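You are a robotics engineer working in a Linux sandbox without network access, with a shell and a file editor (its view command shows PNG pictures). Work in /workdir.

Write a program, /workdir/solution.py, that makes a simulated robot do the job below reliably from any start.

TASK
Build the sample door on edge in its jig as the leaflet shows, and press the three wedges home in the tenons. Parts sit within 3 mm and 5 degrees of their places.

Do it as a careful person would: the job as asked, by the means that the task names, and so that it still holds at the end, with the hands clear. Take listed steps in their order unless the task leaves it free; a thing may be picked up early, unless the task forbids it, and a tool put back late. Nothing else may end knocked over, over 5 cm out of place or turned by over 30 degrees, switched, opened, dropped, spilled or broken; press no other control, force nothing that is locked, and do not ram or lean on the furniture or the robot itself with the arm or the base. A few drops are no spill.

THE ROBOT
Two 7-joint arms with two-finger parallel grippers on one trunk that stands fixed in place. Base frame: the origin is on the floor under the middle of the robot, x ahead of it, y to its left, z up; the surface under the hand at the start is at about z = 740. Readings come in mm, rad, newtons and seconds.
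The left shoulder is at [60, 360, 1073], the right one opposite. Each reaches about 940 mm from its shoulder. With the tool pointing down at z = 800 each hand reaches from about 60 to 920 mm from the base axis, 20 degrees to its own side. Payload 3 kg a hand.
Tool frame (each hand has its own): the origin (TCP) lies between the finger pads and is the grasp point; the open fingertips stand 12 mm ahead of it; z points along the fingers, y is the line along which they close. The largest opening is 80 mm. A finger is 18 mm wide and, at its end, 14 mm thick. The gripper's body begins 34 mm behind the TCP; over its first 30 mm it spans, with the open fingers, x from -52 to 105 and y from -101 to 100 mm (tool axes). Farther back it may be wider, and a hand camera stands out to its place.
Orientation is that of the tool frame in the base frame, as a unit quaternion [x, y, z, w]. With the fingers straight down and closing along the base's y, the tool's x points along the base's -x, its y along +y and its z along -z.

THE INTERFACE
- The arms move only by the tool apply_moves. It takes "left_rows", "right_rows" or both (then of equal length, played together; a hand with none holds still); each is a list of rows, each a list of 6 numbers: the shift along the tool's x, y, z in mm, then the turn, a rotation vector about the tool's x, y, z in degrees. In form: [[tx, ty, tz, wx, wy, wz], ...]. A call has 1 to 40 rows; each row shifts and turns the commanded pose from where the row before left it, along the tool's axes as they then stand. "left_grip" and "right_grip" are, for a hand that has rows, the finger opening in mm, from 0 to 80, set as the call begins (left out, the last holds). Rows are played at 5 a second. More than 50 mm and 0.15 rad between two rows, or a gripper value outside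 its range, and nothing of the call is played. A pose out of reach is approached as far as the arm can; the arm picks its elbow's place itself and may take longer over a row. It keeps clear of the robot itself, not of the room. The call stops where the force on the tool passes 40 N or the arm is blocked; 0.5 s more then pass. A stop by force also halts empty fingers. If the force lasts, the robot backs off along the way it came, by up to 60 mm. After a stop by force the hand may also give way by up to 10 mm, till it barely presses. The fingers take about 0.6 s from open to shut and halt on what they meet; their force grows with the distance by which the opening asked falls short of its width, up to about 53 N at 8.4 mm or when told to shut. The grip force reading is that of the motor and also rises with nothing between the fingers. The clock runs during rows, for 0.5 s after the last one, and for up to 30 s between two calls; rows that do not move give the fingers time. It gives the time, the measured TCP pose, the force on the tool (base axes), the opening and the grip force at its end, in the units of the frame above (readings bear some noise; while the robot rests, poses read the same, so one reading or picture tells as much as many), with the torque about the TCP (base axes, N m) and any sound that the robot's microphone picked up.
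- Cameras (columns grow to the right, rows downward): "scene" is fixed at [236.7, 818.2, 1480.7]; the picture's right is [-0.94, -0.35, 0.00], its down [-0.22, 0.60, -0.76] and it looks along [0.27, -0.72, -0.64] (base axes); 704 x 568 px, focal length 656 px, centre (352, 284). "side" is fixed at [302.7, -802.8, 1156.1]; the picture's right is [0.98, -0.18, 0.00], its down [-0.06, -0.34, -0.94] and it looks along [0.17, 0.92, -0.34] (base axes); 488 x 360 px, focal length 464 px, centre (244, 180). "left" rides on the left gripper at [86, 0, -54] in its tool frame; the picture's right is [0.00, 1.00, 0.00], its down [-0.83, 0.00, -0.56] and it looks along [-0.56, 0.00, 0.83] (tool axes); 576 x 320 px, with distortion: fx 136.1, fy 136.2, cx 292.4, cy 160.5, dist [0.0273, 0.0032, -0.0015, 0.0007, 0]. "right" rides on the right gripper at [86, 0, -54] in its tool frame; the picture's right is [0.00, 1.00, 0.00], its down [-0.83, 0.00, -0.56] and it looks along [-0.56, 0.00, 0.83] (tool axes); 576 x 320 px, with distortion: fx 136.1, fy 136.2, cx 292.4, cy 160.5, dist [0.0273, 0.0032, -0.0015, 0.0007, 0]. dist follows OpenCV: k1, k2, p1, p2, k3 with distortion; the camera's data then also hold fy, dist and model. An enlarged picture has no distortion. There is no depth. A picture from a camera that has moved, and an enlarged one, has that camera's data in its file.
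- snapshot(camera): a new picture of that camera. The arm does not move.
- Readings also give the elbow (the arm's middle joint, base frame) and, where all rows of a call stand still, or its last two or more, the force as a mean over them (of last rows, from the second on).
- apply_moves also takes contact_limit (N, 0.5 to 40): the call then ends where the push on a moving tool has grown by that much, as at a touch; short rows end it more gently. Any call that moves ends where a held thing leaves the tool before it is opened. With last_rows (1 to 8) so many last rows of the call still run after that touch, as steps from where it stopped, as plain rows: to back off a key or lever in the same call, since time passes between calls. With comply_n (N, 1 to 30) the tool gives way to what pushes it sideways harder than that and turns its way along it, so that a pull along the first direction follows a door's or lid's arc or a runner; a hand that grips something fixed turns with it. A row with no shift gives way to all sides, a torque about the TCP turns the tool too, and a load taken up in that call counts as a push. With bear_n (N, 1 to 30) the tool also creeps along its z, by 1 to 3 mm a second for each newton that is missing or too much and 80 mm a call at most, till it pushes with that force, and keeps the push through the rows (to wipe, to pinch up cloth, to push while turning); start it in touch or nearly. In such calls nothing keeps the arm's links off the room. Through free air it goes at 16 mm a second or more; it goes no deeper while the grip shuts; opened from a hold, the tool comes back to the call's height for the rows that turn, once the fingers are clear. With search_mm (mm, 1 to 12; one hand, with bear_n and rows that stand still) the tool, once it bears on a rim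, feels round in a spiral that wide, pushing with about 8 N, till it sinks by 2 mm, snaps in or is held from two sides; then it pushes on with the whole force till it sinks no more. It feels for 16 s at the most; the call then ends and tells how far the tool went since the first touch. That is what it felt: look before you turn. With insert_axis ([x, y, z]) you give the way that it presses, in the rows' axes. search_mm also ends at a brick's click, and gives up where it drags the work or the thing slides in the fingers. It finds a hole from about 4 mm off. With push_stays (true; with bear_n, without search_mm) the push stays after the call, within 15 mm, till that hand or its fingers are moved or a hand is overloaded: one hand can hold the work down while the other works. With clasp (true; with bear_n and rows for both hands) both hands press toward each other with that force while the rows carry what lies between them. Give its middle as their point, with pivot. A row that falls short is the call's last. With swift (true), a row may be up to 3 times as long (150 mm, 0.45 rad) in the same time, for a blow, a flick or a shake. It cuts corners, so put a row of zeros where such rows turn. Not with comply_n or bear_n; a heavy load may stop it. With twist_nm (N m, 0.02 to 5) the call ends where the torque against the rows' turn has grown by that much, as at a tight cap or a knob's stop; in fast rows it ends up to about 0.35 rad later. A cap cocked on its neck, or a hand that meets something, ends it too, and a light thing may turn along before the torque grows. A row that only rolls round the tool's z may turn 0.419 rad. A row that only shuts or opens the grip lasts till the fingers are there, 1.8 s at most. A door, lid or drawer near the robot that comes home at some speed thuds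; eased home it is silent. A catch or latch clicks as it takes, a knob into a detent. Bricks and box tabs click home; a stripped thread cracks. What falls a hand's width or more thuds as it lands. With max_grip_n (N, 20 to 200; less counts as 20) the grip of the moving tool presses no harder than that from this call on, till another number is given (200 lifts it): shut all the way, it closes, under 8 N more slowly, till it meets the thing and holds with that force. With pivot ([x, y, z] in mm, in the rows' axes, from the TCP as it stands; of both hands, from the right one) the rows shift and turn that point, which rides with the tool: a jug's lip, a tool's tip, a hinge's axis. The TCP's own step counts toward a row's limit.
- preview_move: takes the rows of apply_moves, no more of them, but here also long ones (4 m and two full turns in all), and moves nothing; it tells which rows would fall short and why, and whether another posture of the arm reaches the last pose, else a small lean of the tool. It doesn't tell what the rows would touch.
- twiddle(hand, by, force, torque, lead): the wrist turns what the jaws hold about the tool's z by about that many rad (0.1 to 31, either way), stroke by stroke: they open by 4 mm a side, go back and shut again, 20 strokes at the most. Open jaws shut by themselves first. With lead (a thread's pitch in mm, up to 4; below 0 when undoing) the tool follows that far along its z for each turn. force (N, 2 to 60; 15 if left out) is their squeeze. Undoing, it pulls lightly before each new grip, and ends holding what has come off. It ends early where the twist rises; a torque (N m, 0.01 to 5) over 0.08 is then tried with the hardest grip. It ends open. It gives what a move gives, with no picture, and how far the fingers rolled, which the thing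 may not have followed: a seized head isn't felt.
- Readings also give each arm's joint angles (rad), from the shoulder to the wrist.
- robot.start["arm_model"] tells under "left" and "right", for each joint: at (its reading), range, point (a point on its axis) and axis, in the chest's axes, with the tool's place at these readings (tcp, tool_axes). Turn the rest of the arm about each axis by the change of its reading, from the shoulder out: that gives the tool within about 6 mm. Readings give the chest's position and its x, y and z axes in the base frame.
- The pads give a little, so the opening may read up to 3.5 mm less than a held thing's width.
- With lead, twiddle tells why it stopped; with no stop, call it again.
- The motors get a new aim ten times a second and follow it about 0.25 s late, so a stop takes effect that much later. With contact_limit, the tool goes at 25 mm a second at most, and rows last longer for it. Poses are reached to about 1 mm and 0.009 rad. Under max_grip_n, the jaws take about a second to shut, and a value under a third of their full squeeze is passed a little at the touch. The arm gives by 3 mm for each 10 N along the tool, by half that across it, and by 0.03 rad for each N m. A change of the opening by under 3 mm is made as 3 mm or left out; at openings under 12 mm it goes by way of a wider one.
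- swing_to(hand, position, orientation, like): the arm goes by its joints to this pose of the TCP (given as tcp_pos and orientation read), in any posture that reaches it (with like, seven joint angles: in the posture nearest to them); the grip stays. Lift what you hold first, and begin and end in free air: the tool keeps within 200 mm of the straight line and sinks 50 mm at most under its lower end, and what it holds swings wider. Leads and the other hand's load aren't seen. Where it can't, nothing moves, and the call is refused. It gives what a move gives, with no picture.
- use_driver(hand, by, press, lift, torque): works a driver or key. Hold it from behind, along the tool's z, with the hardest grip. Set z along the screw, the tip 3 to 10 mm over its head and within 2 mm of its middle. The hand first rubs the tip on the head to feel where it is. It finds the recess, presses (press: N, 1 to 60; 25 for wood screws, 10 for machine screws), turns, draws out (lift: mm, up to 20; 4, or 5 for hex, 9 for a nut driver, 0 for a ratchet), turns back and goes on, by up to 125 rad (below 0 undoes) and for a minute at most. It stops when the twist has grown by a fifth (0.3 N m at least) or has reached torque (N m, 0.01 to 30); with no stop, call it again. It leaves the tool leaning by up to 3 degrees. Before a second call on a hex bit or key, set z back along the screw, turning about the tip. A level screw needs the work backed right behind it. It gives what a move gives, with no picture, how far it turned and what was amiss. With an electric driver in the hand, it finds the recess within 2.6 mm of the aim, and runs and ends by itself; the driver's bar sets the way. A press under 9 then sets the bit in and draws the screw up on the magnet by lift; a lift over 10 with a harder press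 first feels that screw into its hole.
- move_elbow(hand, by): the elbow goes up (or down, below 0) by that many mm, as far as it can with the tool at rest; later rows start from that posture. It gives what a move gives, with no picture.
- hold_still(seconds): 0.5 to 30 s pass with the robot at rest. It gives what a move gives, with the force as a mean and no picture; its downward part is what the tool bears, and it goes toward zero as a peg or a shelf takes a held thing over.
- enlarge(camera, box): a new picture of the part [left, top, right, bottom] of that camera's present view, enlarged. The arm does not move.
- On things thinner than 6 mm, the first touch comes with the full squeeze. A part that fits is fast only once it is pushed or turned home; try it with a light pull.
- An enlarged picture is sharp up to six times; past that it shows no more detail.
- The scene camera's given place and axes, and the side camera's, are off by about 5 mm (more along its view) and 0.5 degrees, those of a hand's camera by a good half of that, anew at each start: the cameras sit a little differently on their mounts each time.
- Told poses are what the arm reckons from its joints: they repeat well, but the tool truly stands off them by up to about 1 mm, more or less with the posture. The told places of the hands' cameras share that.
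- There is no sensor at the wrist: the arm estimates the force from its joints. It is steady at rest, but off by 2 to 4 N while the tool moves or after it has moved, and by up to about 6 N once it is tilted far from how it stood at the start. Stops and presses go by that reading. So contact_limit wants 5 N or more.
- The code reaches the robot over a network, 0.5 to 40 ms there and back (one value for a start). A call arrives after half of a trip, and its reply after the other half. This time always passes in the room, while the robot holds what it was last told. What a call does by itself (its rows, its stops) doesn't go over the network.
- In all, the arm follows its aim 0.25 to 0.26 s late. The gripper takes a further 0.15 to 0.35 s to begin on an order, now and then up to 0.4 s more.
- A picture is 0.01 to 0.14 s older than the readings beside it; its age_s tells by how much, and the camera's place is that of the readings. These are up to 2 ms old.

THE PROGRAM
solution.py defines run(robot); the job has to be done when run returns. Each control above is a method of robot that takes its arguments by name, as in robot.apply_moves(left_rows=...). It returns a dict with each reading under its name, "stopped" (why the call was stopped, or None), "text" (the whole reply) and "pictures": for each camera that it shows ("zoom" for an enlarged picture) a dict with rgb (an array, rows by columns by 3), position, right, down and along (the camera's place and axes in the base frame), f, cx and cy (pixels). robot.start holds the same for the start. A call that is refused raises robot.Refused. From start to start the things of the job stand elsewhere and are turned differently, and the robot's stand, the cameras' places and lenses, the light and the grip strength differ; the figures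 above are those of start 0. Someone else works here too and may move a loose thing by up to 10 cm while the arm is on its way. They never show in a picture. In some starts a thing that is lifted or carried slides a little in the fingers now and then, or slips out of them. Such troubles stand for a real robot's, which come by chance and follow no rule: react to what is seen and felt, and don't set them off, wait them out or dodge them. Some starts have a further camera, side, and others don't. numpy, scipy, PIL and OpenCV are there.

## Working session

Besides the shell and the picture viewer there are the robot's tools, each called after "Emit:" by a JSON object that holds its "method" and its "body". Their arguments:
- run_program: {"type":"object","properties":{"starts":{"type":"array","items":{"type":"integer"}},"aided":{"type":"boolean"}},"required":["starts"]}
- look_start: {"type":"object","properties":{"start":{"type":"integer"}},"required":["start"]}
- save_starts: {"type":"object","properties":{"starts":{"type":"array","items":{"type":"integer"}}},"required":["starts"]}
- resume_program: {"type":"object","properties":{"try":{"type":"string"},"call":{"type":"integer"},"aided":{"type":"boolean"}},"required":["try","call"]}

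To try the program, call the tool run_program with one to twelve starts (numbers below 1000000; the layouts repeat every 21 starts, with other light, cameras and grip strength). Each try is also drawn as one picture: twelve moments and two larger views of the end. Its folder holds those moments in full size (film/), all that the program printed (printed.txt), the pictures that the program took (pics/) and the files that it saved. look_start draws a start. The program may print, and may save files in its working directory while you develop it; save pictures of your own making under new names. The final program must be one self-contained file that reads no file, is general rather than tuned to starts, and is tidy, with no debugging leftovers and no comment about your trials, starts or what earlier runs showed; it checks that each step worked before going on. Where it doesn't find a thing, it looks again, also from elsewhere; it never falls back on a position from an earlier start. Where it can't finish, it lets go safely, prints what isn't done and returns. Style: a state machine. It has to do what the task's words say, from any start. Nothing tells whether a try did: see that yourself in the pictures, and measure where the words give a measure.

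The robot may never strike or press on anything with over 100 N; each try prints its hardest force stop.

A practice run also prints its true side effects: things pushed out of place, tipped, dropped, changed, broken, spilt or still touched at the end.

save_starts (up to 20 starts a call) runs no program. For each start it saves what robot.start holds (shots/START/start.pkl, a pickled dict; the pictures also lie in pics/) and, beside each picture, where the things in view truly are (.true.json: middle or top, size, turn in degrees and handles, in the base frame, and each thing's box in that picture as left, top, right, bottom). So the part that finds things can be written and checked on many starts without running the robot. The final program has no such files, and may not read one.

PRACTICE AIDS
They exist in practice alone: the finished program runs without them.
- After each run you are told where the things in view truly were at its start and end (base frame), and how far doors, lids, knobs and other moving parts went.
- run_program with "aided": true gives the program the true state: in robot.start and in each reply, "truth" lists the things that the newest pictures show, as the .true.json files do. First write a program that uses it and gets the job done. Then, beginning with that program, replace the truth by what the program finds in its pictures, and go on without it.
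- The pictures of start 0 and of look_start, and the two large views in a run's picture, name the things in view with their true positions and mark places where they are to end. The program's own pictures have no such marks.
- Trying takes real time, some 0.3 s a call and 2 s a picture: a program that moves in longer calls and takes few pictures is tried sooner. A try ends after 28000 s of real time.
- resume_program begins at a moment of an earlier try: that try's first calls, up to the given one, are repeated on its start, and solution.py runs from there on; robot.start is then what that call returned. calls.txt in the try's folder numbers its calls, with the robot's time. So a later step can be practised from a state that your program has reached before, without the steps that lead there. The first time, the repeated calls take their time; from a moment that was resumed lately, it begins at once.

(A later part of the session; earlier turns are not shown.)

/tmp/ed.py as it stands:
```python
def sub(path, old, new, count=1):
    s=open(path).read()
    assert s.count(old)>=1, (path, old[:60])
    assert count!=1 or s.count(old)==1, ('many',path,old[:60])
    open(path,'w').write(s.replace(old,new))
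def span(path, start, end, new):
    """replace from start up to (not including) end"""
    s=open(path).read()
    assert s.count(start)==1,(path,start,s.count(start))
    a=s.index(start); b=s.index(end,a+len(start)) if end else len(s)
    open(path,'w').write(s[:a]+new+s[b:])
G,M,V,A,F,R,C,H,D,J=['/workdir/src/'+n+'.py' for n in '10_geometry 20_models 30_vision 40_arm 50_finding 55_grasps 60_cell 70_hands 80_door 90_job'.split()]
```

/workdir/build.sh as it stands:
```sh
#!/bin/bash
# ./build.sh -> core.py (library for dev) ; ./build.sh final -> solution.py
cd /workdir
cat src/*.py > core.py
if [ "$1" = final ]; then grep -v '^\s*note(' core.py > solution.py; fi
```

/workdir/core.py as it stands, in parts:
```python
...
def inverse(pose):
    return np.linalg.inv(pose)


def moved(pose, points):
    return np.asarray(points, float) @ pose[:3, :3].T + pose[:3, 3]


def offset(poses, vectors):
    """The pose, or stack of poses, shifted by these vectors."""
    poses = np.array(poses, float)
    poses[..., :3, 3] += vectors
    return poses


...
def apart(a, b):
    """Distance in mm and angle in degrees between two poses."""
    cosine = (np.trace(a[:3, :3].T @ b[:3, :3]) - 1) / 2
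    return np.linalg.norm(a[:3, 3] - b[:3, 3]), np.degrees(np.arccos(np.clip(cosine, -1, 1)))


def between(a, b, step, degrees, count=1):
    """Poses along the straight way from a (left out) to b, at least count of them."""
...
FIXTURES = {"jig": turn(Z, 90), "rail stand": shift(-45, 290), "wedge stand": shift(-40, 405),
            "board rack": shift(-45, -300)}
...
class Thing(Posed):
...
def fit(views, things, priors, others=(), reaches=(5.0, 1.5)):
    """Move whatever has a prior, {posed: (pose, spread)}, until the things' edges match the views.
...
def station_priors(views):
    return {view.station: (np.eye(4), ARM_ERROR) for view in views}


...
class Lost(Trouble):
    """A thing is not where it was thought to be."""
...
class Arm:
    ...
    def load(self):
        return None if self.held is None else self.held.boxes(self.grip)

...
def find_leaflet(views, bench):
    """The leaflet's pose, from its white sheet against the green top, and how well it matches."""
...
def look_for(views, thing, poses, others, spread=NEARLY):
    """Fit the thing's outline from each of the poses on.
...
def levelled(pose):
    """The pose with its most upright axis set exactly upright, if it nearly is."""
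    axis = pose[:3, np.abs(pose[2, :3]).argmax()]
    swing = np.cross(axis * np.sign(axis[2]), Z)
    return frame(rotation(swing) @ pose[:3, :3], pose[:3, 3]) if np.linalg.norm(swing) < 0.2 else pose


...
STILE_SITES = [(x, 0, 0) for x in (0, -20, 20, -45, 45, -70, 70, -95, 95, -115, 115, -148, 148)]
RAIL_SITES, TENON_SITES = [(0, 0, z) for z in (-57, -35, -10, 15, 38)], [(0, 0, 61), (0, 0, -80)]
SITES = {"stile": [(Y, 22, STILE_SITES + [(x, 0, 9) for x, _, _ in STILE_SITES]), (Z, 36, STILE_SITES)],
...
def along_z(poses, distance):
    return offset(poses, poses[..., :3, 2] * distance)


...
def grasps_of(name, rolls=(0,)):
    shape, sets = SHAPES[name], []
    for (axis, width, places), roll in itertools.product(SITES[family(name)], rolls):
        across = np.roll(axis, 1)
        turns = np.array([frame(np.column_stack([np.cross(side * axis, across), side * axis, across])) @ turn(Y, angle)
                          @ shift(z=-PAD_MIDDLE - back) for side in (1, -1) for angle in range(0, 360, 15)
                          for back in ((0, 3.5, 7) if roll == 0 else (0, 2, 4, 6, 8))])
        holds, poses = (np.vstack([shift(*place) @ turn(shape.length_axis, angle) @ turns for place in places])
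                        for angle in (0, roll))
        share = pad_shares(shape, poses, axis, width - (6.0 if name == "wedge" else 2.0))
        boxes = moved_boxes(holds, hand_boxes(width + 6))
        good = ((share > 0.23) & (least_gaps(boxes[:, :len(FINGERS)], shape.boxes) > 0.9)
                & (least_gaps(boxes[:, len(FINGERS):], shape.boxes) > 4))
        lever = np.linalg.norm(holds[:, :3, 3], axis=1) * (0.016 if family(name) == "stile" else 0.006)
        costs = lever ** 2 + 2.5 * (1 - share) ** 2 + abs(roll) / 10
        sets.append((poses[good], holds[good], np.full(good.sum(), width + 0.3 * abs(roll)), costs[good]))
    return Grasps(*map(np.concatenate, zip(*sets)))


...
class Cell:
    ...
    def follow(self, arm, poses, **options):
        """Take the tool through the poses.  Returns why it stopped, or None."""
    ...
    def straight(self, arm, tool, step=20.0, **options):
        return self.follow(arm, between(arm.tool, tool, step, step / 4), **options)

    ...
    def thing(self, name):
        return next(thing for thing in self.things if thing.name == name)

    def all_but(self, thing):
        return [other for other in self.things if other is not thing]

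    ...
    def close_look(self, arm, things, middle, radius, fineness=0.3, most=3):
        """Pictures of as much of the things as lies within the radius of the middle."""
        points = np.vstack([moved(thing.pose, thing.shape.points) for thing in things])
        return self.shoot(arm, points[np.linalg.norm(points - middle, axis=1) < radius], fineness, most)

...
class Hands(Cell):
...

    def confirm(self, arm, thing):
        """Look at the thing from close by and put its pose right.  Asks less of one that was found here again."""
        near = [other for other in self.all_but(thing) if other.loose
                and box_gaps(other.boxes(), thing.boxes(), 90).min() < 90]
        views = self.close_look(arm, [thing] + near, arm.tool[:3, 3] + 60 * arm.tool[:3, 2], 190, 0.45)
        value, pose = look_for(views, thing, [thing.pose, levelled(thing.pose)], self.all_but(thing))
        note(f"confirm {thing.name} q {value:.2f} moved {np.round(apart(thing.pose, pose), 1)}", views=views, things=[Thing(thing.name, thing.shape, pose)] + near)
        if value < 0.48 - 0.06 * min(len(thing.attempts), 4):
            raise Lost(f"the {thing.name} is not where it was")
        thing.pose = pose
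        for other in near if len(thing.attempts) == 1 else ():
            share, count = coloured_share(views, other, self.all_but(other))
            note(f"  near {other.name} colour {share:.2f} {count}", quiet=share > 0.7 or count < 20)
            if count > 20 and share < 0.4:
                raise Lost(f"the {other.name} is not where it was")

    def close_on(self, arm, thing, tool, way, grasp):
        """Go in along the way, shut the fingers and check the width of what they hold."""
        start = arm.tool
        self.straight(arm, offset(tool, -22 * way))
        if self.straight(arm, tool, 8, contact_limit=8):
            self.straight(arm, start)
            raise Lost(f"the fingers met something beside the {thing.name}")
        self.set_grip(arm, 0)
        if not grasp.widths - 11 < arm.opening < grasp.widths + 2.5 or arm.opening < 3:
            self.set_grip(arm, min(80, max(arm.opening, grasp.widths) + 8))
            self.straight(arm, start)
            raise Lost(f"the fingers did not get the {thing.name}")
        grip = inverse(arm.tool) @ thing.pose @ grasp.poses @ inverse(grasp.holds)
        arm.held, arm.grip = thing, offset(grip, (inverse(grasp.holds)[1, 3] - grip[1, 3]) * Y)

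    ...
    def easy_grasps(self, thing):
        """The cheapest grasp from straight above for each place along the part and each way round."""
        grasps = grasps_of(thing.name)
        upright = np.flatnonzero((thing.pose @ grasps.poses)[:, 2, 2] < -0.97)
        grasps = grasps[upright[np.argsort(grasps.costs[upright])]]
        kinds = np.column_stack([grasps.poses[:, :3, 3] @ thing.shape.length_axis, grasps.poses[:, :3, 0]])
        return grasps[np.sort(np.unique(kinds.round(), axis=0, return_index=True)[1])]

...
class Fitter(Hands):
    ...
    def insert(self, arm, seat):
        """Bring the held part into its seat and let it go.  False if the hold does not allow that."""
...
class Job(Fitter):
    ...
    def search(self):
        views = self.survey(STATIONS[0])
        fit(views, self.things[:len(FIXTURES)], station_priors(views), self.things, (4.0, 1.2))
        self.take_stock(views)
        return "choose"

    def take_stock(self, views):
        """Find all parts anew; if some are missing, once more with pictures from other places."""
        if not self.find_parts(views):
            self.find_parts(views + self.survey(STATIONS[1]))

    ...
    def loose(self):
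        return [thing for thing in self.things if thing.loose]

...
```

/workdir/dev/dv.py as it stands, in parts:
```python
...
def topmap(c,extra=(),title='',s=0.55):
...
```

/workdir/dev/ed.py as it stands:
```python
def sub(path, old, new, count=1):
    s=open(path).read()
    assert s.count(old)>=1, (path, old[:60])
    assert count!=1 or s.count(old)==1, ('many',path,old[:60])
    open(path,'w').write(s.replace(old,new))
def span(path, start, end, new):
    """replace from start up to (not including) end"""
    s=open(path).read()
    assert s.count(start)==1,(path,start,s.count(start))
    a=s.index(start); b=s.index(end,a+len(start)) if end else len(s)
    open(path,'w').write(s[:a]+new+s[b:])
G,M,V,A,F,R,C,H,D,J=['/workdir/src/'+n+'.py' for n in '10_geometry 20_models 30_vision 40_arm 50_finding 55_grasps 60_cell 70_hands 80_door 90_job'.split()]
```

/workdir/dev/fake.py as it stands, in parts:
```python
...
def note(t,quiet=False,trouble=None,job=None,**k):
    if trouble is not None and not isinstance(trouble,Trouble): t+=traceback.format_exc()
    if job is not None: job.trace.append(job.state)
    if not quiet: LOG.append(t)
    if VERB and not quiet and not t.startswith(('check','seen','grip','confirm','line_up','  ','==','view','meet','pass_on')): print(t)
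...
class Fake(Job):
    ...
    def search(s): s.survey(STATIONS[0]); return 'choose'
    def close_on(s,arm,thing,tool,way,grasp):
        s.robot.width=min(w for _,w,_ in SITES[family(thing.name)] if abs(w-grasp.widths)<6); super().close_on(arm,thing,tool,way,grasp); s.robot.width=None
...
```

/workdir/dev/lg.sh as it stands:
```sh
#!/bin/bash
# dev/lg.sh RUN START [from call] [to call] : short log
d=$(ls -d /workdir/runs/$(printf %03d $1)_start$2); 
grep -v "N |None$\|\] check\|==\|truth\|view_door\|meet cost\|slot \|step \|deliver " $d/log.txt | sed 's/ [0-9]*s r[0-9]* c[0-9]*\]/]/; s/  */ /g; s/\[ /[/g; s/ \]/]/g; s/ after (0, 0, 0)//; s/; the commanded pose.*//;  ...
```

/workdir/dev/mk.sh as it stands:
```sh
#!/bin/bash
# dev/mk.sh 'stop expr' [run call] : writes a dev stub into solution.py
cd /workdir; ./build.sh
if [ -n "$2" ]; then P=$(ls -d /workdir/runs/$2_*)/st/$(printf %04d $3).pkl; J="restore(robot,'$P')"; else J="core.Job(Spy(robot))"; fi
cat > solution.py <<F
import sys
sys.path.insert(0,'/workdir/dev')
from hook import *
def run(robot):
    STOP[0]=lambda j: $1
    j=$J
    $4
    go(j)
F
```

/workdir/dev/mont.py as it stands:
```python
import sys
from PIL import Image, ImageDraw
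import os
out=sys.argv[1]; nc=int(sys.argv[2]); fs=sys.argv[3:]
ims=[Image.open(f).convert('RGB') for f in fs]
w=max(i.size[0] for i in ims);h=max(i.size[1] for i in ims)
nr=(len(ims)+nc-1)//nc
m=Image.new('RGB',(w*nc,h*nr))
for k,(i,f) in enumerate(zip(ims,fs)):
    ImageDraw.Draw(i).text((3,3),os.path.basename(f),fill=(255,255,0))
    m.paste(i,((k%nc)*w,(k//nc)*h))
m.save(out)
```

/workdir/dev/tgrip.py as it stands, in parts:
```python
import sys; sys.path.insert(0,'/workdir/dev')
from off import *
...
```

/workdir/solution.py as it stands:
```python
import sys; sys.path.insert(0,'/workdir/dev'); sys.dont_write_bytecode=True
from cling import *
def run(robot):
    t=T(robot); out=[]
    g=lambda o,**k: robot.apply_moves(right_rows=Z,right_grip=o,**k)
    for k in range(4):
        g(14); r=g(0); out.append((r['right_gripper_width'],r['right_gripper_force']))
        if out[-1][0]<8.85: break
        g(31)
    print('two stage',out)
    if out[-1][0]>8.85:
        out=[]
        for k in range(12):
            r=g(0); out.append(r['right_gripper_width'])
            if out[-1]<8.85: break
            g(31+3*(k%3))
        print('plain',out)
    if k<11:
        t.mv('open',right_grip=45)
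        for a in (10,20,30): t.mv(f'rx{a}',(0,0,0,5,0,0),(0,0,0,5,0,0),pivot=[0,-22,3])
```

View /workdir/runs/028_start0/m.png

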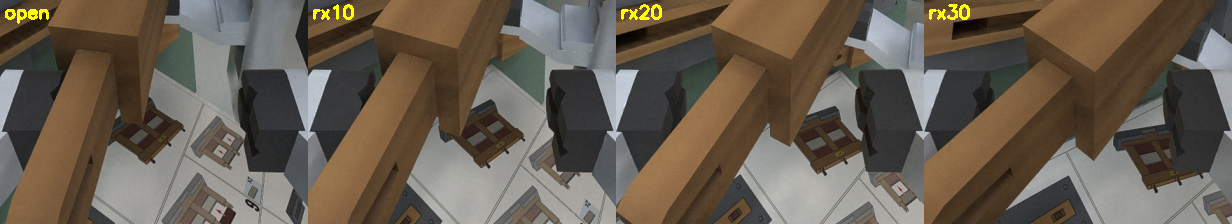

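```bash
cd /workdir
cat > /tmp/e.py <<'E'
import sys; sys.path.insert(0,'/workdir/dev')
from ed import *
sub(R,'''RAIL_SITES, TENON_SITES = [(0, 0, z) for z in (-57, -35, -10, 15, 38)], [(0, 0, 61), (0, 0, -80)]''',
'''RAIL_SITES = [(0, 0, z) for z in (-57, -35, -10, 15, 38)]
TENON_SITES = [(0, 0, 64), (0, 0, -80)]     # no edge of a pad may lie along the fork's root, where it can catch''')
span(H,'    def confirm(self','    def close_on','''    def confirm(self, arm, thing):
        """Look at the thing from close by and put its pose right.  Asks less of one that was found here again."""
        views = self.close_look(arm, [thing], arm.tool[:3, 3] + 60 * arm.tool[:3, 2], 190, 0.45)
        value, pose = look_for(views, thing, [thing.pose, levelled(thing.pose)], self.all_but(thing))
        note(f"confirm {thing.name} q {value:.2f} moved {np.round(apart(thing.pose, pose), 1)}", views=views, things=[Thing(thing.name, thing.shape, pose)])
        if value < 0.48 - 0.06 * min(len(thing.attempts), 4):
            raise Lost(f"the {thing.name} is not where it was")
        thing.pose = pose

''')
sub(H,'''    def close_on(self, arm, thing, tool, way, grasp):
        """Go in along the way, shut the fingers and check the width of what they hold."""
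        start = arm.tool
        self.straight(arm, offset(tool, -22 * way))
        if self.straight(arm, tool, 8, contact_limit=8):
''','''    def close_on(self, arm, thing, tool, way, grasp):
        """Feel the way in, shut the fingers and check the width of what they hold."""
        start, near = arm.tool, offset(tool, -35 * way)
        if self.follow(arm, between(start, near, 8, 2) + between(near, tool, 8, 2), contact_limit=8):
''')
sub(J,'''        fit(views, self.things[:len(FIXTURES)], station_priors(views), self.things, (4.0, 1.2))
        self.take_stock(views)''','''        fit(views, self.things[:len(FIXTURES)], station_priors(views), self.things, (4.0, 1.2))
        leaflet, (pose, match) = self.thing("leaflet"), find_leaflet(views, self.bench)
        note(f"leaflet {match:.2f} moved {np.round(apart(pose, leaflet.pose), 1)}")
        if match > 0.65 and apart(pose, leaflet.pose)[0] > 12:
            leaflet.pose = pose
        self.take_stock(views)''')
E
python3 /tmp/e.py; ./build.sh; sed -n 1,200p dev/fake.py | head -150
```

```text
# kinematic fake: python dev/fake.py [-v] [-d prob] [-s seed] N...
import sys,time,pickle,traceback,getopt
sys.path.insert(0,'/workdir'); sys.dont_write_bytecode=True
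import numpy as np, core
from core import *
np.set_printoptions(precision=1,suppress=True,linewidth=200)
opts,args=getopt.getopt(sys.argv[1:],'vd:s:m:'); opts=dict(opts)
VERB='-v' in opts; DROP=float(opts.get('-d',0)); SEED=int(opts.get('-s',0)); MOVE=float(opts.get('-m',0))
LOG=[]
def note(t,quiet=False,trouble=None,job=None,**k):
    if trouble is not None and not isinstance(trouble,Trouble): t+=traceback.format_exc()
    if job is not None: job.trace.append(job.state)
    if not quiet: LOG.append(t)
    if VERB and not quiet and not t.startswith(('check','seen','grip','confirm','line_up','  ','==','view','meet','pass_on')): print(t)
core.note=note; core.print=lambda *a: None
core.look_for=lambda views,thing,poses,*a,**k:(0.8 if poses[0][2,3]<(thing.pose[2,3]+2) else 0.1,poses[0])
core.in_fingers=lambda views,thing,*a:(0.8,thing.pose)
core.coloured_share=lambda *a:(1.0,50)
core.fit=lambda *a,**k:None; core.station_priors=lambda v:{}
core.groove_darkness=lambda views,rail,side: 0.6 if rail.truth=='lock rail' or side==rail.groove else 0
class Robot:
    class Refused(Exception): pass
    def __init__(s,start): s.start=start; s.calls=0; s.width=None; s.t=0
    def reply(s,stopped=None):
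        r={'stopped':stopped,'heard':'snap'}
        for a in s.job.arms:
            t,q,o=s.st[a.name]; n=a.name
            r.update({n+'_orientation':Rotation.from_matrix(t[:3,:3]).as_quat(),n+'_tcp_pos':t[:3,3],n+'_joint angles':q,n+'_gripper_width':o,n+'_ft_force':np.zeros(3)})
        return r
    def move_elbow(s,hand,by):
        a=next(a for a in s.job.arms if a.name==hand); s.st[hand][1]=a.postures(a.tool)[0][0]; return s.reply()
    def apply_moves(s,**k):
        s.calls+=1; stopped=None
        for a in s.job.arms:
            rows=k.get(a.name+'_rows')
            if not rows: continue
            assert len(rows)<=40
            t,q,o=s.st[a.name]
            for r in rows:
                if np.linalg.norm(r[:3])>50 or np.linalg.norm(r[3:])>8.59: raise s.Refused('row too long')
                t=t@from_twist(np.r_[r[:3],np.radians(r[3:])]); qq,ok=a.solve(t,q,8); q=qq[0]
            qq,ok=a.solve(t,q,12)
            if not ok[0]: t=a.forward(qq)[0][0]
            g=k.get(a.name+'_grip')
            if g is not None: o=g if g>0 or s.width is None else s.width
            s.st[a.name]=[t,qq[0],o]; s.t+=len(rows)/5+.5
            if k.get('contact_limit')==5: stopped='touch'
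        return s.reply(stopped)
class Fake(Job):
    def shoot(s,*a,**k): return [None]
    def arm_error(s,*a): return np.eye(4)
    def start(s): return 'choose'
    def search(s): s.survey(STATIONS[0]); return 'choose'
    def close_on(s,arm,thing,tool,way,grasp):
        s.robot.width=min(w for _,w,_ in SITES[family(thing.name)] if abs(w-grasp.widths)<6); super().close_on(arm,thing,tool,way,grasp); s.robot.width=None
    def identify(s,h):
        super().identify(h); h.held.groove=1
    def scatter(s,thing,at,spread):
        for i in range(500):
            face=FLAT[s.rng.integers(2 if family(thing.name) in('board','wedge') else 4)][0] if family(thing.name)!='stile' else turn(X,90*s.rng.integers(4))
            face=raised(face,-moved(face,thing.shape.corners)[:,2].min())
            p=shift(*(at[:2]+s.rng.uniform(-1,1,2)*(spread+i/5)),s.bench[2,3])@turn(Z,s.rng.uniform(0,360))@face
            ob=s.room([thing])
            if box_gaps(thing.boxes(raised(p,2)),ob).min()>0 and s.on_bench(p[:3,3],15): break
        thing.pose=p; thing.sure=family(thing.name)!='rail'; note(f'SCATTER {thing.name} at {moved(inverse(s.bench),p[:3,3])}'); s.drops+=1
    def deliver(s):
        if s.rng.random()<DROP:
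            th,s.arm.held=s.arm.held,None; s.scatter(th,th.pose[:3,3]+s.rng.random()*(s.bench[:3,3]-th.pose[:3,3]),40); raise Lost('slipped')
        return super().deliver()
    def set_down(s,arm,tool):
        th=arm.held; super().set_down(arm,tool); th.pose=raised(th.pose,3)
        if np.abs(th.pose[2,:3]).max()<.995: s.scatter(th,th.pose[:3,3],10)
for n in map(int,args):
    c=pickle.load(open(f'/workdir/data/d{n}.pkl','rb'))['cell']
    r=Robot(pickle.load(open(f'/workdir/shots/{n}/start.pkl','rb'))); j=Fake(r); r.job=j; r.st={a.name:[a.rest,a.rest_joints[0],80] for a in j.arms}; j.take(r.reply())
    j.bench=c.bench; j.things=[Thing(t.name,SHAPES[t.name],t.pose) for t in c.things]; j.trace=[]; j.rng=np.random.default_rng(n+100*SEED); j.drops=0; j.calibrated=True
    j.things+=[Thing(('white' if i in(2,3) else 'red')+' board',SHAPES['red board'],j.thing('board rack').pose@p) for i,p in enumerate(RACK_SLOTS)]+[Thing('wedge',SHAPES['wedge'],j.thing('wedge stand').pose@p) for p in WEDGE_SLOTS]
    rails=[t for t in j.things if family(t.name)=='rail']
    for i,t in enumerate(j.rng.permutation(rails)): t.truth='end rail' if i else 'lock rail'; t.groove=j.rng.choice([-1,1])
    for t in j.things[5:]: t.loose=True
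    if MOVE:
        for t in j.rng.permutation(j.things[5:10])[:int(MOVE)]: j.scatter(t,t.pose[:3,3],70)
    LOG.clear(); t0=time.time(); j.run(); j.robot=None; j.__class__=Job; pickle.dump(j,open(f"/tmp/fake{n}.pkl","wb"))
    undone=[s.name for s in j.seats if not s.settled]
    print(n,'OK' if not undone else f'FAIL {undone[0]}',f'calls {r.calls} cpu {time.time()-t0:.0f} drops {j.drops}',{k:j.trace.count(k) for k in('slide','put_aside','search','recover')},'passes',sum(l.startswith('pass_on') for l in LOG),'worst',max([0]+[float(l.split("cost ")[1].split()[0]) for l in LOG if l.startswith("fetch")]),sorted(set(l[8:] for l in LOG if l.startswith('TROUBLE'))),flush=True)
```

```bash
cd /workdir; export OMP_NUM_THREADS=1; (timeout 500 python3 dev/fake.py -v -d 0.2 1 > /tmp/f1.txt 2>&1 &) ; timeout 500 python3 dev/fake.py -v -d 0.2 3 > /tmp/f3.txt 2>&1; sleep 5; for f in /tmp/f1.txt /tmp/f3.txt; do grep -m1 -A14 Traceback $f | cut -c1-170; tail -1 $f | cut -c1-400; done
```

```text
TROUBLE zero-size array to reduction operation maximum which has no identityTraceback (most recent call last):
  File "/workdir/core.py", line 2114, in run
    self.state = getattr(self, self.state)()
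                 ~~~~~~~~~~~~~~~~~~~~~~~~~^^
  File "/workdir/core.py", line 2244, in make_room
    self.task = self.plan_drag(thing, limit) if state == "slide" else self.best_pick([thing], limit)
                ~~~~~~~~~~~~~~^^^^^^^^^^^^^^
  File "/workdir/core.py", line 1789, in plan_drag
    for move in self.slides(thing, top)[:60]:
                ~~~~~~~~~~~^^^^^^^^^^^^
  File "/workdir/core.py", line 1773, in slides
    ease = self.ease(poses, self.easy_grasps(thing), obstacles)
  File "/workdir/core.py", line 1752, in ease
    return (room - np.maximum(reach - 190, 0) / 4).reshape(len(poses), -1).max(1)
           ~~~~~~~~~~~~~~~~~~~~~~~~~~~~~~~~~~~~~~~~~~~~~~~~~~~~~~~~~~~~~~~~~~~^^^
1 FAIL red board calls 252 cpu 72 drops 5 {'slide': 0, 'put_aside': 2, 'search': 12, 'recover': 12} passes 3 worst 1.0 ['slipped', 'zero-size array to reduction operation maximum which has no identityTraceback (most recent call last):\n  File "/workdir/core.py", line 2114, in run\n    self.state = getattr(self, self.state)()\n                 ~~~~~~~~~~~~~~~~~~~~~~~~~^^\n  File "/workdir/core.py",
3 FAIL end rail calls 230 cpu 80 drops 3 {'slide': 2, 'put_aside': 1, 'search': 13, 'recover': 13} passes 3 worst 2.9 ['slipped', 'the end rail cannot be grasped']
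```

```bash
cd /workdir; export OMP_NUM_THREADS=1; cat > /tmp/e.py <<'E'
import sys; sys.path.insert(0,'/workdir/dev')
from ed import *
sub(R,'''width - (6.0 if name == "wedge" else 2.0))''','''width - (2.0 if shape.colour == "wood" else 6.0))''')
E
python3 /tmp/e.py; cat /tmp/f3.txt | cut -c1-200 | head -40; cat dev/dv.py | grep -n "def " 
```

```text
step hinge stile hindering [('end rail', array([844., 194.]))]
fetch end rail at [804.2  42.  757.4] left cost 2.9 grasp [ 11.2   2.4 -80. ] z [ 0.2  0.1 -1. ] width 12.6 opening 26.6
step hinge stile hindering [('end rail', array([844., 194.]))]
drag end rail by [-14.5 -13.9   0. ] 24 deg left cost 0.1 then 2.1453099655365344
step hinge stile hindering []
fetch hinge stile at [633.6 -25.1 757.5] right cost 0.7 grasp [-45.   0.  16.] z [ 0.  0. -1.] width 22.0 opening 48.0
deliver hinge stile right options [0.  3.4 4. ]
step end rail hindering []
fetch end rail at [566.  -49.2 757.2] right cost 0.0 grasp [ 10.5   0.  -10. ] z [-0.  0. -1.] width 22.0 opening 48.0
SCATTER end rail at [-81.  -10.2  18. ]
TROUBLE slipped
step end rail hindering []
fetch end rail at [625.  -89.5 757.1] right cost 0.0 grasp [ 10.5   0.  -10. ] z [ 0.  0. -1.] width 22.0 opening 48.0
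SCATTER end rail at [-54.9   0.7  18. ]
TROUBLE slipped
step end rail hindering []
fetch lock rail at [784.6 379.3 750.8] left cost 0.9 grasp [  0.   -3.5 -80. ] z [-0.  0. -1.] width 22.0 opening 48.0
deliver lock rail left options [inf 2.2 4.2]
deliver lock rail right options [0.  inf 4.2]
step end rail hindering []
fetch end rail at [829.6 179.7 750.4] left cost 2.1 grasp [ -1.2  11.4 -57. ] z [ 0.1 -0.  -1. ] width 37.8 opening 51.8
deliver end rail left options [inf 2.2 4.2]
deliver end rail right options [0.  inf 4.2]
step end rail hindering []
drag end rail by [-15.   -0.2   0. ] 18 deg right cost 0.7 then 0.2611967547030201
step end rail hindering []
fetch end rail at [636.2 -78.8 757.1] right cost 1.1 grasp [10.1  0.  40.7] z [ 0.1 -0.3 -1. ] width 22.0 opening 36.0
deliver end rail right options [inf 2.3 4.2]
SCATTER end rail at [ 59.  -42.8  11. ]
TROUBLE slipped
step end rail hindering []
TROUBLE the end rail cannot be grasped
step end rail hindering []
TROUBLE the end rail cannot be grasped
step end rail hindering []
TROUBLE the end rail cannot be grasped
step end rail hindering []
TROUBLE the end rail cannot be grasped
step end rail hindering []
TROUBLE the end rail cannot be grasped
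4:def load(f):
6:def overlay(view,tracks,s=1):
14:def grid(ims,out,nc=3):
19:def truth(n):
24:def data(n):
26:def topmap(c,extra=(),title='',s=0.55):
29:    def px(p): return np.rint(np.c_[(520-(p[:,1]-o[1]))*s,(360-(p[:,0]-o[0]))*s]).astype(np.int32)
30:    def poly(p,col,fill=True):
```

```bash
cd /workdir; export OMP_NUM_THREADS=1; ./build.sh; (timeout 550 python3 dev/fake.py -d 0.2 1 2 > /tmp/f1.txt 2>&1 &) ; timeout 550 python3 dev/fake.py -d 0.2 4 8 > /tmp/f3.txt 2>&1; sleep 20; cut -c1-600 /tmp/f1.txt /tmp/f3.txt
```

```text
4 OK calls 305 cpu 77 drops 2 {'slide': 1, 'put_aside': 3, 'search': 2, 'recover': 2} passes 4 worst 2.0 ['slipped']
8 OK calls 318 cpu 64 drops 4 {'slide': 1, 'put_aside': 1, 'search': 4, 'recover': 4} passes 4 worst 2.1 ['slipped']
```

```bash
cd /workdir; sleep 100; cut -c1-600 /tmp/f1.txt; pgrep -f fake.py
```

```text
1 FAIL red board calls 378 cpu 170 drops 6 {'slide': 2, 'put_aside': 2, 'search': 16, 'recover': 16} passes 5 worst 2.2 ['slipped', 'the red board cannot be grasped']
6630
6632
```

```bash
cd /workdir; export OMP_NUM_THREADS=1; cat > /tmp/a.py <<'E'
import pickle,sys
sys.path.insert(0,'/workdir'); sys.path.insert(0,'/workdir/dev')
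import numpy as np
np.set_printoptions(precision=2,suppress=True,linewidth=200)
import core
from core import *
import dv,cv2
j=pickle.load(open(f'/tmp/fake{sys.argv[1]}.pkl','rb'))
for t in j.loose(): print(t.name,moved(inverse(j.bench),t.pose[:3,3]),t.pose[2,:3],t.pose[:3,0])
im=dv.topmap(j); cv2.imwrite('/tmp/m.png',im)
E
python3 /tmp/a.py 1; sleep 60;  cut -c1-600 /tmp/f1.txt
```

```text
lock stile [-224.66  148.58   18.12] [-0. -0.  1.] [ 0.14  0.99 -0.  ]
red board [ 77.68 -60.97   4.48] [ 0. -1.  0.] [-0.26 -0.97  0.  ]
wedge [-87.81 405.58  22.35] [0. 0. 1.] [-0.  1.  0.]
wedge [-39.81 405.66  22.34] [0. 0. 1.] [-0.  1.  0.]
wedge [  8.19 405.74  22.34] [0. 0. 1.] [-0.  1.  0.]
1 FAIL red board calls 378 cpu 170 drops 6 {'slide': 2, 'put_aside': 2, 'search': 16, 'recover': 16} passes 5 worst 2.2 ['slipped', 'the red board cannot be grasped']
2 FAIL white board calls 471 cpu 133 drops 6 {'slide': 3, 'put_aside': 18, 'search': 6, 'recover': 6} passes 5 worst 3.3 ['slipped']
```

View /tmp/m.png

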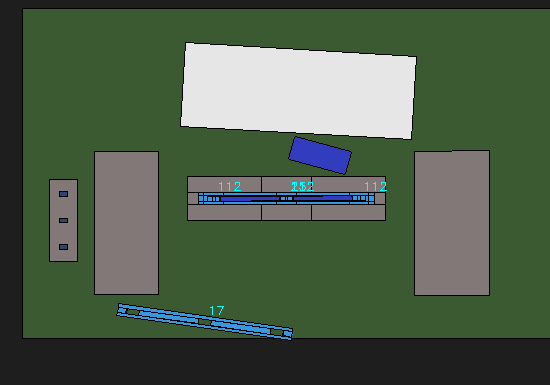

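```bash
cd /workdir; export OMP_NUM_THREADS=1; grep -H "left the tool\|left the fingers\|thud" runs/*/log.txt | cut -c1-190 | sed 's/.log.txt//'; timeout 500 python3 dev/fake.py -v -d 0.2 2 2>&1 | grep -A12 "SCATTER white" | cut -c1-200 | head -30
```

```text
runs/018_start5:[104 136s r156 c35]    > apply_moves stopped in row 3 (right hand): the held thing left the tool; the commanded pose is now the measured one |None
runs/018_start5:[104 136s r156 c35] TROUBLE the right hand was stopped as it rose: stopped in row 3 (right hand): the held thing left the tool; the commanded pose is now the measured
runs/023_start0:[203 264s r350 c50]    > apply_moves heard: thud |thud
runs/023_start5:[64 81s r105 c27]    > apply_moves stopped in row 2 (right hand): the held thing left the tool; the commanded pose is now the measured one |None
runs/023_start5:[64 81s r105 c27] TROUBLE the end rail has left the fingers
SCATTER white board at [-74.2 -61.    4.5]
TROUBLE slipped
step white board hindering []
fetch white board at [ 539.7 -381.   765.9] right cost 0.0 grasp [16.   0.  16.5] z [-0. -0. -1.] width 9.0 opening 35.0
deliver white board right options [0.5 2.5 4.5]
step white board hindering []
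fetch lock stile at [ 416.2 -260.6  757.2] left cost 0.0 grasp [-0.   0.   3.5] z [-0. -0. -1.] width 22.0 opening 48.0
step white board hindering []
drag white board by [-6.  0.  0.] 0 deg right cost 0.0 then None
step white board hindering []
fetch lock stile at [ 391.2 -260.6  757.2] left cost 0.0 grasp [-0.   0.   3.5] z [-0. -0. -1.] width 22.0 opening 48.0
step white board hindering []
fetch lock stile at [ 391.2 -260.6  757.2] left cost 0.0 grasp [-0.   0.   3.5] z [-0. -0. -1.] width 22.0 opening 48.0
```

```bash
cd /workdir; export OMP_NUM_THREADS=1; cat > /tmp/e.py <<'E'
import sys; sys.path.insert(0,'/workdir/dev')
from ed import *
sub(H,'''        upright = np.flatnonzero((thing.pose @ grasps.poses)[:, 2, 2] < -0.97)
''','''        tips, bottom = along_z(thing.pose @ grasps.poses, 12), moved(thing.pose, thing.shape.corners)[:, 2].min()
        upright = np.flatnonzero((tips[:, 2, 2] < -0.97) & (tips[:, 2, 3] > bottom + 1))
''')
sub(H,'''.reshape(len(poses), -1).max(1)''','''.reshape(len(poses), -1).max(1, initial=-99)''')
E
python3 /tmp/e.py; dev/mk.sh False; timeout 500 python3 dev/fake.py -d 0.2 2 2>&1 | cut -c1-400
```

```text
2 FAIL red board calls 437 cpu 138 drops 7 {'slide': 4, 'put_aside': 2, 'search': 18, 'recover': 18} passes 6 worst 3.3 ['slipped', 'the red board cannot be grasped']
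```

Emit:
{"method": "run_program", "body": {"starts": [22,23,24,27]}}

```text
start 22: the program ran to its end; ended at 867 s after 534 calls; force stops 0; side effects: none; picture: runs/029_start22/film.png
truly, at the start (base frame, mm): hinge stile middle [538.0, 11.0, 758.0], turned -94.0 degrees; lock stile middle [432.0, 118.0, 758.0], turned 82.0 degrees; end rail middle [536.0, 159.0, 800.0], turned -100.0 degrees; lock rail middle [572.0, -107.0, 758.0], turned -176.0 degrees; end rail middle [853.0, 265.0, 751.0], turned 37.0 degrees; red door board middle [501.0, -330.0, 767.0], turned -90.0 degrees; red door board middle [633.0, -330.0, 767.0], turned -90.0 degrees; white door board middle [589.0, -330.0, 767.0], turned -90.0 degrees; white door board middle [721.0, -330.0, 767.0], turned -90.0 degrees; red door board middle [545.0, -330.0, 767.0], turned -90.0 degrees; red door board middle [677.0, -330.0, 767.0], turned -90.0 degrees; tenon wedge middle [568.0, 375.0, 763.0], turned -90.0 degrees; tenon wedge middle [616.0, 375.0, 763.0], turned -90.0 degrees; tenon wedge middle [664.0, 375.0, 763.0], turned -90.0 degrees; mitred side middle [621.0, -583.0, 751.0], turned 0.0 degrees; leaflet middle [871.0, -53.0, 873.0], turned -93.0 degrees
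truly, at the end (base frame, mm): hinge stile middle [656.0, -30.0, 766.0], turned -90.0 degrees; lock stile middle [656.0, -31.0, 922.0], turned 90.0 degrees; end rail middle [656.0, -162.0, 853.0], turned 90.0 degrees; lock rail middle [656.0, -30.0, 853.0], turned -90.0 degrees; end rail middle [656.0, 102.0, 853.0], turned -90.0 degrees; red door board middle [656.0, 36.0, 887.0], turned -90.0 degrees; red door board middle [656.0, -96.0, 800.0], turned -90.0 degrees; white door board middle [656.0, 36.0, 843.0], turned -90.0 degrees; white door board middle [656.0, -96.0, 843.0], turned -90.0 degrees; red door board middle [656.0, -96.0, 887.0], turned -90.0 degrees; red door board middle [656.0, 36.0, 800.0], turned -90.0 degrees; tenon wedge middle [656.0, -162.0, 943.0], turned -90.0 degrees; tenon wedge middle [656.0, 102.0, 943.0], turned 90.0 degrees; tenon wedge middle [656.0, -30.0, 943.0], turned 91.0 degrees
The door is built and wedged.

start 23: the program ran to its end; ended at 868 s after 514 calls; force stops 0; side effects: none; picture: runs/029_start23/film.png
truly, at the start (base frame, mm): hinge stile middle [506.0, -80.0, 758.0], turned -90.0 degrees; lock stile middle [467.0, -148.0, 758.0], turned -89.0 degrees; end rail middle [715.0, 218.0, 751.0], turned -176.0 degrees; lock rail middle [489.0, -115.0, 787.0], turned -73.0 degrees; end rail middle [384.0, 109.0, 751.0], turned 110.0 degrees; red door board middle [451.0, -380.0, 767.0], turned -90.0 degrees; red door board middle [583.0, -380.0, 767.0], turned -90.0 degrees; white door board middle [539.0, -380.0, 767.0], turned -90.0 degrees; white door board middle [671.0, -380.0, 767.0], turned -90.0 degrees; red door board middle [495.0, -380.0, 767.0], turned -90.0 degrees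; red door board middle [627.0, -380.0, 767.0], turned -90.0 degrees; tenon wedge middle [518.0, 325.0, 763.0], turned -90.0 degrees; tenon wedge middle [566.0, 325.0, 763.0], turned -90.0 degrees; tenon wedge middle [614.0, 325.0, 763.0], turned -90.0 degrees; mitred side middle [571.0, -633.0, 751.0], turned 0.0 degrees; mitred side middle [571.0, -697.0, 751.0], turned -180.0 degrees
truly, at the end (base frame, mm): hinge stile middle [606.0, -80.0, 766.0], turned -90.0 degrees; lock stile middle [606.0, -80.0, 922.0], turned -90.0 degrees; end rail middle [606.0, 52.0, 853.0], turned -90.0 degrees; lock rail middle [606.0, -80.0, 853.0], turned 90.0 degrees; end rail middle [606.0, -212.0, 853.0], turned 90.0 degrees; red door board middle [606.0, -15.0, 887.0], turned -90.0 degrees; red door board middle [606.0, -14.0, 800.0], turned -90.0 degrees; white door board middle [606.0, -14.0, 843.0], turned 90.0 degrees; white door board middle [606.0, -146.0, 843.0], turned -90.0 degrees; red door board middle [606.0, -147.0, 887.0], turned 90.0 degrees; red door board middle [606.0, -146.0, 800.0], turned 90.0 degrees; tenon wedge middle [606.0, -212.0, 943.0], turned -90.0 degrees; tenon wedge middle [606.0, -80.0, 943.0], turned -90.0 degrees; tenon wedge middle [606.0, 52.0, 943.0], turned -90.0 degrees
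The door is built and wedged.

start 24: the program ran to its end; ended at 1455 s after 1069 calls; force stops 0; side effects: none; picture: runs/029_start24/film.png
truly, at the start (base frame, mm): hinge stile middle [633.0, -26.0, 758.0], turned 98.0 degrees; lock stile middle [497.0, -48.0, 758.0], turned -100.0 degrees; end rail middle [804.0, 41.0, 758.0], turned -163.0 degrees; lock rail middle [784.0, 378.0, 751.0], turned 16.0 degrees; end rail middle [843.0, 193.0, 751.0], turned -40.0 degrees; red door board middle [551.0, -380.0, 767.0], turned -90.0 degrees; red door board middle [683.0, -380.0, 767.0], turned -90.0 degrees; white door board middle [639.0, -380.0, 767.0], turned -90.0 degrees; white door board middle [771.0, -380.0, 767.0], turned -90.0 degrees; red door board middle [595.0, -380.0, 767.0], turned -90.0 degrees; red door board middle [727.0, -380.0, 767.0], turned -90.0 degrees; tenon wedge middle [618.0, 325.0, 763.0], turned -90.0 degrees; tenon wedge middle [666.0, 325.0, 763.0], turned -90.0 degrees; tenon wedge middle [714.0, 325.0, 763.0], turned -90.0 degrees; leaflet middle [940.0, -80.0, 873.0], turned -90.0 degrees; mitred side middle [671.0, -633.0, 751.0], turned 0.0 degrees
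truly, at the end (base frame, mm): hinge stile middle [706.0, -80.0, 766.0], turned 90.0 degrees; lock stile middle [707.0, -80.0, 922.0], turned -90.0 degrees; end rail middle [706.0, 52.0, 853.0], turned -90.0 degrees; lock rail middle [707.0, -80.0, 854.0], turned 90.0 degrees; end rail middle [706.0, -212.0, 853.0], turned 90.0 degrees; red door board middle [706.0, -14.0, 887.0], turned -90.0 degrees; red door board middle [706.0, -146.0, 800.0], turned -90.0 degrees; white door board middle [706.0, -14.0, 843.0], turned -90.0 degrees; white door board middle [706.0, -146.0, 843.0], turned 90.0 degrees; red door board middle [706.0, -147.0, 887.0], turned -90.0 degrees; red door board middle [706.0, -14.0, 800.0], turned -90.0 degrees; tenon wedge middle [707.0, -80.0, 943.0], turned -90.0 degrees; tenon wedge middle [491.0, -141.0, 744.0], turned -45.0 degrees; tenon wedge middle [706.0, 52.0, 943.0], turned -90.0 degrees
Trouble in state fetch: the end rail is not where it was
Trouble in state fetch: the wedge is not where it was
Trouble in state fetch: the wedge is not where it was
Trouble in state fetch: the wedge is not where it was
Trouble in state fetch: the wedge is not where it was
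Trouble in state make_room: the wedge cannot be grasped
Trouble in state fetch: the wedge is not where it was
Trouble in state fetch: the wedge is not where it was
Trouble in state fetch: the wedge is not where it was
Trouble in state fetch: the wedge is not where it was
Trouble in state choose: no wedge is found
Trouble in state make_room: the wedge cannot be grasped
Trouble in state make_room: the wedge cannot be grasped
Not done: wedge

start 27: the program ran to its end; ended at 856 s after 522 calls; force stops 1, the hardest at 40 N; side effects: none; picture: runs/029_start27/film.png
truly, at the start (base frame, mm): hinge stile middle [441.0, -12.0, 758.0], turned 95.0 degrees; lock stile middle [358.0, 93.0, 758.0], turned -87.0 degrees; end rail middle [625.0, 26.0, 751.0], turned -8.0 degrees; lock rail middle [727.0, 273.0, 751.0], turned -121.0 degrees; end rail middle [553.0, 380.0, 758.0], turned 87.0 degrees; red door board middle [401.0, -280.0, 767.0], turned -90.0 degrees; red door board middle [533.0, -280.0, 767.0], turned -90.0 degrees; white door board middle [489.0, -280.0, 767.0], turned -90.0 degrees; white door board middle [621.0, -280.0, 767.0], turned -90.0 degrees; red door board middle [445.0, -280.0, 767.0], turned -90.0 degrees; red door board middle [577.0, -280.0, 767.0], turned -90.0 degrees; tenon wedge middle [468.0, 425.0, 763.0], turned -90.0 degrees; tenon wedge middle [516.0, 425.0, 763.0], turned -90.0 degrees; tenon wedge middle [563.0, 426.0, 763.0], turned -90.0 degrees; leaflet middle [770.0, -37.0, 873.0], turned -91.0 degrees
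truly, at the end (base frame, mm): hinge stile middle [556.0, 20.0, 766.0], turned 90.0 degrees; lock stile middle [556.0, 19.0, 922.0], turned -90.0 degrees; end rail middle [557.0, -113.0, 853.0], turned 90.0 degrees; lock rail middle [556.0, 19.0, 853.0], turned 90.0 degrees; end rail middle [556.0, 152.0, 853.0], turned -90.0 degrees; red door board middle [556.0, -46.0, 887.0], turned -90.0 degrees; red door board middle [556.0, 86.0, 800.0], turned -90.0 degrees; white door board middle [556.0, 85.0, 843.0], turned -90.0 degrees; white door board middle [556.0, -47.0, 843.0], turned -90.0 degrees; red door board middle [556.0, 85.0, 887.0], turned -90.0 degrees; red door board middle [556.0, -47.0, 800.0], turned -90.0 degrees; tenon wedge middle [556.0, 19.0, 943.0], turned -90.0 degrees; tenon wedge middle [556.0, 152.0, 943.0], turned -90.0 degrees; tenon wedge middle [557.0, -113.0, 943.0], turned -89.0 degrees; mitred side middle [521.0, -533.0, 751.0], turned 0.0 degrees
Trouble in state fetch: the wedge is not where it was
The door is built and wedged.
```

```bash
cd /workdir; dev/lg.sh 29 24 470 760 | grep -v "groove\|entered\|lowered" | cut -c1-200 | head -70
```

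```text
[471] > apply_moves stopped in row 4 (left hand): the force on the tool changed by as much as was asked
[475] grip wedge q 0.81 opening 7.6 change [-0.04 0.15 -0.08 -0.03 0.01 0.01] #078
[475] line_up wedge 132.0 left error [-0.01 2.22 0.21 0.16 0.02 0.13] #079
[477] > apply_moves stopped in row 4 (left hand): the force on the tool changed by as much as was asked
[481] grip wedge q 0.82 opening 7.6 change [-0.04 0.03 -0.08 -0.01 0.03 0.] #080
[481] line_up wedge 132.0 left error [0.09 1.83 0.14 0.16 -0. 0.14] #081
[483] > apply_moves heard: snap |snap
[489] seen wedge 132.0 q 0.54 colour 1.00 16 off [0.19 -0.18 0.79 0.04 -0.02 0.04]
[489] fetch wedge at [617.09 325.92 762.07] left cost 0.4 grasp [0. 0. 15.] z [-0. 0. -1.] width 8.6 opening 34.6
[492] confirm wedge q 0.60 moved [1.2 0.4] #083
[497] grip wedge q 0.78 opening 7.6 change [-0.14 -0.12 -0.19 0.02 0. -0.01] #084
[503] grip wedge q 0.80 opening 7.6 change [-0.04 -0. -0.03 0. -0.02 -0.] #085
[503] line_up wedge 0.0 left error [0.32 2.2 -0.65 0.27 0.07 0.13] #086
[506] > apply_moves heard: snap |snap
[506] pressed at [-0.95 1.8 0.49 -0.77 -0.42 -0.02] force [-1.8 1.8 29.6]
[513] seen wedge 0.0 q 0.60 colour 1.00 16 off [-0.24 -0.19 1.13 0.05 0.03 0.02]
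[513] seen red board 66.0 q 1.00 colour 0.68 76 off [-0. 0. 0. 0. -0. 0.]
[513] fetch wedge at [665.16 326.02 761.89] left cost 0.9 grasp [2.47 0. 15.47] z [0.01 -0.71 -0.71] width 8.6 opening 34.6
[517] confirm wedge q 0.35 moved [1.7 0.2] #088
[517] TROUBLE the wedge is not where it was
[550] leaflet 0.90 moved [7. 0.1]
[550] seen red board 66.0 q 1.00 colour 0.69 150 off [-0. 0. 0. 0. -0. 0.]
[550] seen red board -66.0 q 1.00 colour 0.68 138 off [0. -0. 0. 0. -0. 0.]
[550] seen wedge 132.0 q 1.00 colour 0.00 0 off [0. -0. 0. 0. -0. 0.]
[550] missing []
[550] fetch wedge at [665.23 325.97 761.89] left cost 0.9 grasp [2.47 0. 15.47] z [0.01 -0.71 -0.71] width 8.6 opening 34.6
[555] confirm wedge q 0.32 moved [1.9 0.4] #089
[555] TROUBLE the wedge is not where it was
[587] leaflet 0.86 moved [7.1 0.1]
[587] seen red board 66.0 q 1.00 colour 0.61 158 off [-0. 0. 0. 0. -0. 0.]
[587] seen red board -66.0 q 1.00 colour 0.67 136 off [0. -0. 0. 0. -0. 0.]
[587] seen wedge 132.0 q 1.00 colour 0.00 0 off [0. -0. 0. 0. -0. 0.]
[587] missing []
[587] fetch wedge at [665.13 325.96 761.93] left cost 1.6 grasp [7.42 0. 20.42] z [0.01 -0.71 -0.71] width 8.6 opening 34.6
[591] confirm wedge q 0.36 moved [1.6 0.4] #090
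[596] grip wedge q 0.59 opening 7.3 change [8.34 -0.03 -5.5 -0.03 0.42 0.01] #091
[602] pass_on q 0.67 moved [9.1 0.4] #092
[609] grip wedge q 0.79 opening 7.6 change [-1.12 -0.27 1.1 0.04 0.73 -0.1] #093
[615] pass_on q 0.44 moved [12.1 0.1] #094
[622] grip wedge q 0.59 opening 7.3 change [-5.69 0. 9.04 -0. 5.32 0.] #095
[626] grip wedge q 0.63 opening 7.3 change [5.34 -0. -4.67 -0.01 7.23 0.] #096
[626] line_up wedge -132.0 left error [1.8 -1.89 0.04 -0.34 0.09 -0.09] #097
[632] pass_on q 0.54 moved [12.6 0.2] #098
[638] grip wedge q 0.65 opening 6.9 change [-5.21 -0.38 7.78 0.06 0.89 -0.14] #099
[644] pass_on q 0.30 moved [3.2 0.4] #100
[645] grip wedge q 0.75 opening 6.9 change [-0. -0. -0.06 -0. 0.02 0.] #101
[650] > apply_moves stopped in row 4 (right hand): the force on the tool changed by as much as was asked
[688] leaflet 0.86 moved [7.5 1.3]
[688] seen red board 66.0 q 1.00 colour 0.68 196 off [-0. 0. 0. 0. -0. 0.]
[688] seen red board -66.0 q 1.00 colour 0.67 186 off [0. -0. 0. 0. -0. 0.]
[688] found wedge 0.55 [544.34 -523.38 825.43] [0.09 0.92 0.38]
[688] missing []
[688] fetch wedge at [544.34 -523.38 825.43] right cost 1.8 grasp [0. 1.81 17.76] z [-0.27 -0.75 -0.61] width 13.9 opening 39.9
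[691] confirm wedge q -0.00 moved [0.1 0.] #102
[691] TROUBLE the wedge is not where it was
[728] leaflet 0.86 moved [7.9 1.7]
[728] seen red board 66.0 q 1.00 colour 0.67 193 off [-0. 0. 0. 0. -0. 0.]
[728] seen red board -66.0 q 1.00 colour 0.63 147 off [0. -0. 0. 0. -0. 0.]
[728] found wedge 0.36 [716.95 -601.03 777.15] [0.54 -0.83 -0.11]
[728] missing []
[728] fetch wedge at [716.95 -601.03 777.15] right cost 1.0 grasp [0. -7. 11.] z [-0.05 -0.55 -0.83] width 13.9 opening 39.9
[731] confirm wedge q 0.19 moved [1.4 0.6] #103
[731] TROUBLE the wedge is not where it was
```

```bash
cd /workdir; dev/lg.sh 29 27 | grep -B6 -A12 "TROUBLE" | cut -c1-200; dev/lg.sh 29 27 | grep "40 N" | cut -c1-200; dev/lg.sh 29 24 0 200 | grep -B4 -A8 "TROUBLE" | cut -c1-200; for s in 22 23 24 27; do tail -1 runs/029_start$s/log.txt | cut -c1-40; done
```

```text
[401] line_up lock stile 0.0 right error [-0.42 0.14 -0.3 -0.03 -0.05 0.04] #071
[402] entered 0 None at [-0.01 0.68 -0.13 0.28 -0.05 -0.07] force [-1.4 -0.4 -1.1]
[403] lowered drop 0.0 at [-0.63 -0.36 -0.16 -0.04 0.21 0.23] force [-2.4 -1.4 8.5]
[410] seen lock stile 0.0 q 0.69 colour 0.95 189 off [0. -0.61 0.41 -0.43 0.07 -0.05]
[410] fetch wedge at [564.83 426.47 761.72] left cost 0.5 grasp [0. 0. 15.] z [0.03 -0.01 -1.] width 8.6 opening 34.6
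[416] confirm wedge q 0.37 moved [0.6 1.9] #073
[416] TROUBLE the wedge is not where it was
[450] leaflet 0.93 moved [6.3 0.6]
[450] seen red board -66.0 q 1.00 colour 0.66 145 off [-0. 0. 0. -0. -0. 0.]
[450] missing []
[450] fetch wedge at [517.44 425.15 761.53] left cost 0.4 grasp [0. 0. 15.] z [0. -0. -1.] width 8.6 opening 34.6
[454] confirm wedge q 0.60 moved [2. 0.4] #074
[459] grip wedge q 0.81 opening 7.8 change [-0.12 0.15 -0.09 -0.05 -0.6 0.01] #075
[463] grip wedge q 0.84 opening 7.8 change [-0.02 0. -0.01 0. -0.02 -0.] #076
[463] line_up wedge 132.0 left error [-0.6 0.54 0.18 0.19 -0. 0.1] #077
[464] entered 0 None at [0.29 -0.39 -0.04 -0.32 -0.11 0.03] force [-0.9 -2.7 1.6]
[465] lowered drop 0.0 at [-0.35 0.3 -1.36 -0.07 0.19 -0.03] force [0.1 -3.3 16.9]
[466] > apply_moves heard: snap  |snap
[466] pressed at [-0.46 1.5 -0.37 -0.32 0.11 -0.03] force [-1.7 -1.8 29.5]
[80] > apply_moves  stopped in row 3 (left hand): the force on the tool passed its limit at 40 N (the readings are from after the stop)
[188] lowered drop 0.0 at [-0.31 -0.9 -0.69 0.16 0. -0.05] force [-1.4 -1.8 11.]
[194] seen lock rail 0.0 q 0.77 colour 1.00 90 off [0.52 -0.17 0.92 0.21 0.07 -0.03]
[194] fetch end rail at [828.65 179.7 750.12] left cost 2.1 grasp [-1.2 11.44 -57.] z [0.11 -0.03 -0.99] width 37.8 opening 51.8
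[199] confirm end rail q 0.04 moved [0.6 0.9] #029
[199] TROUBLE the end rail is not where it was
[531 860s r1053 c168] == choose
[511 860s r1038 c160] == choose
[1068 1447s r1673 c249] TROUBLE the wedg
[522 856s r1040 c169]    > apply_moves s
```

```bash
cd /workdir; O=runs/029_start24/ov; python3 dev/mont.py /tmp/m.png 2 $O/088.jpg runs/029_start27/ov/073.jpg $O/091.jpg $O/092.jpg $O/093.jpg $O/094.jpg $O/095.jpg $O/098.jpg; python3 -c "
from PIL import Image; print(Image.open('/tmp/m.png').size)"
```

```text
(1152, 1280)
```

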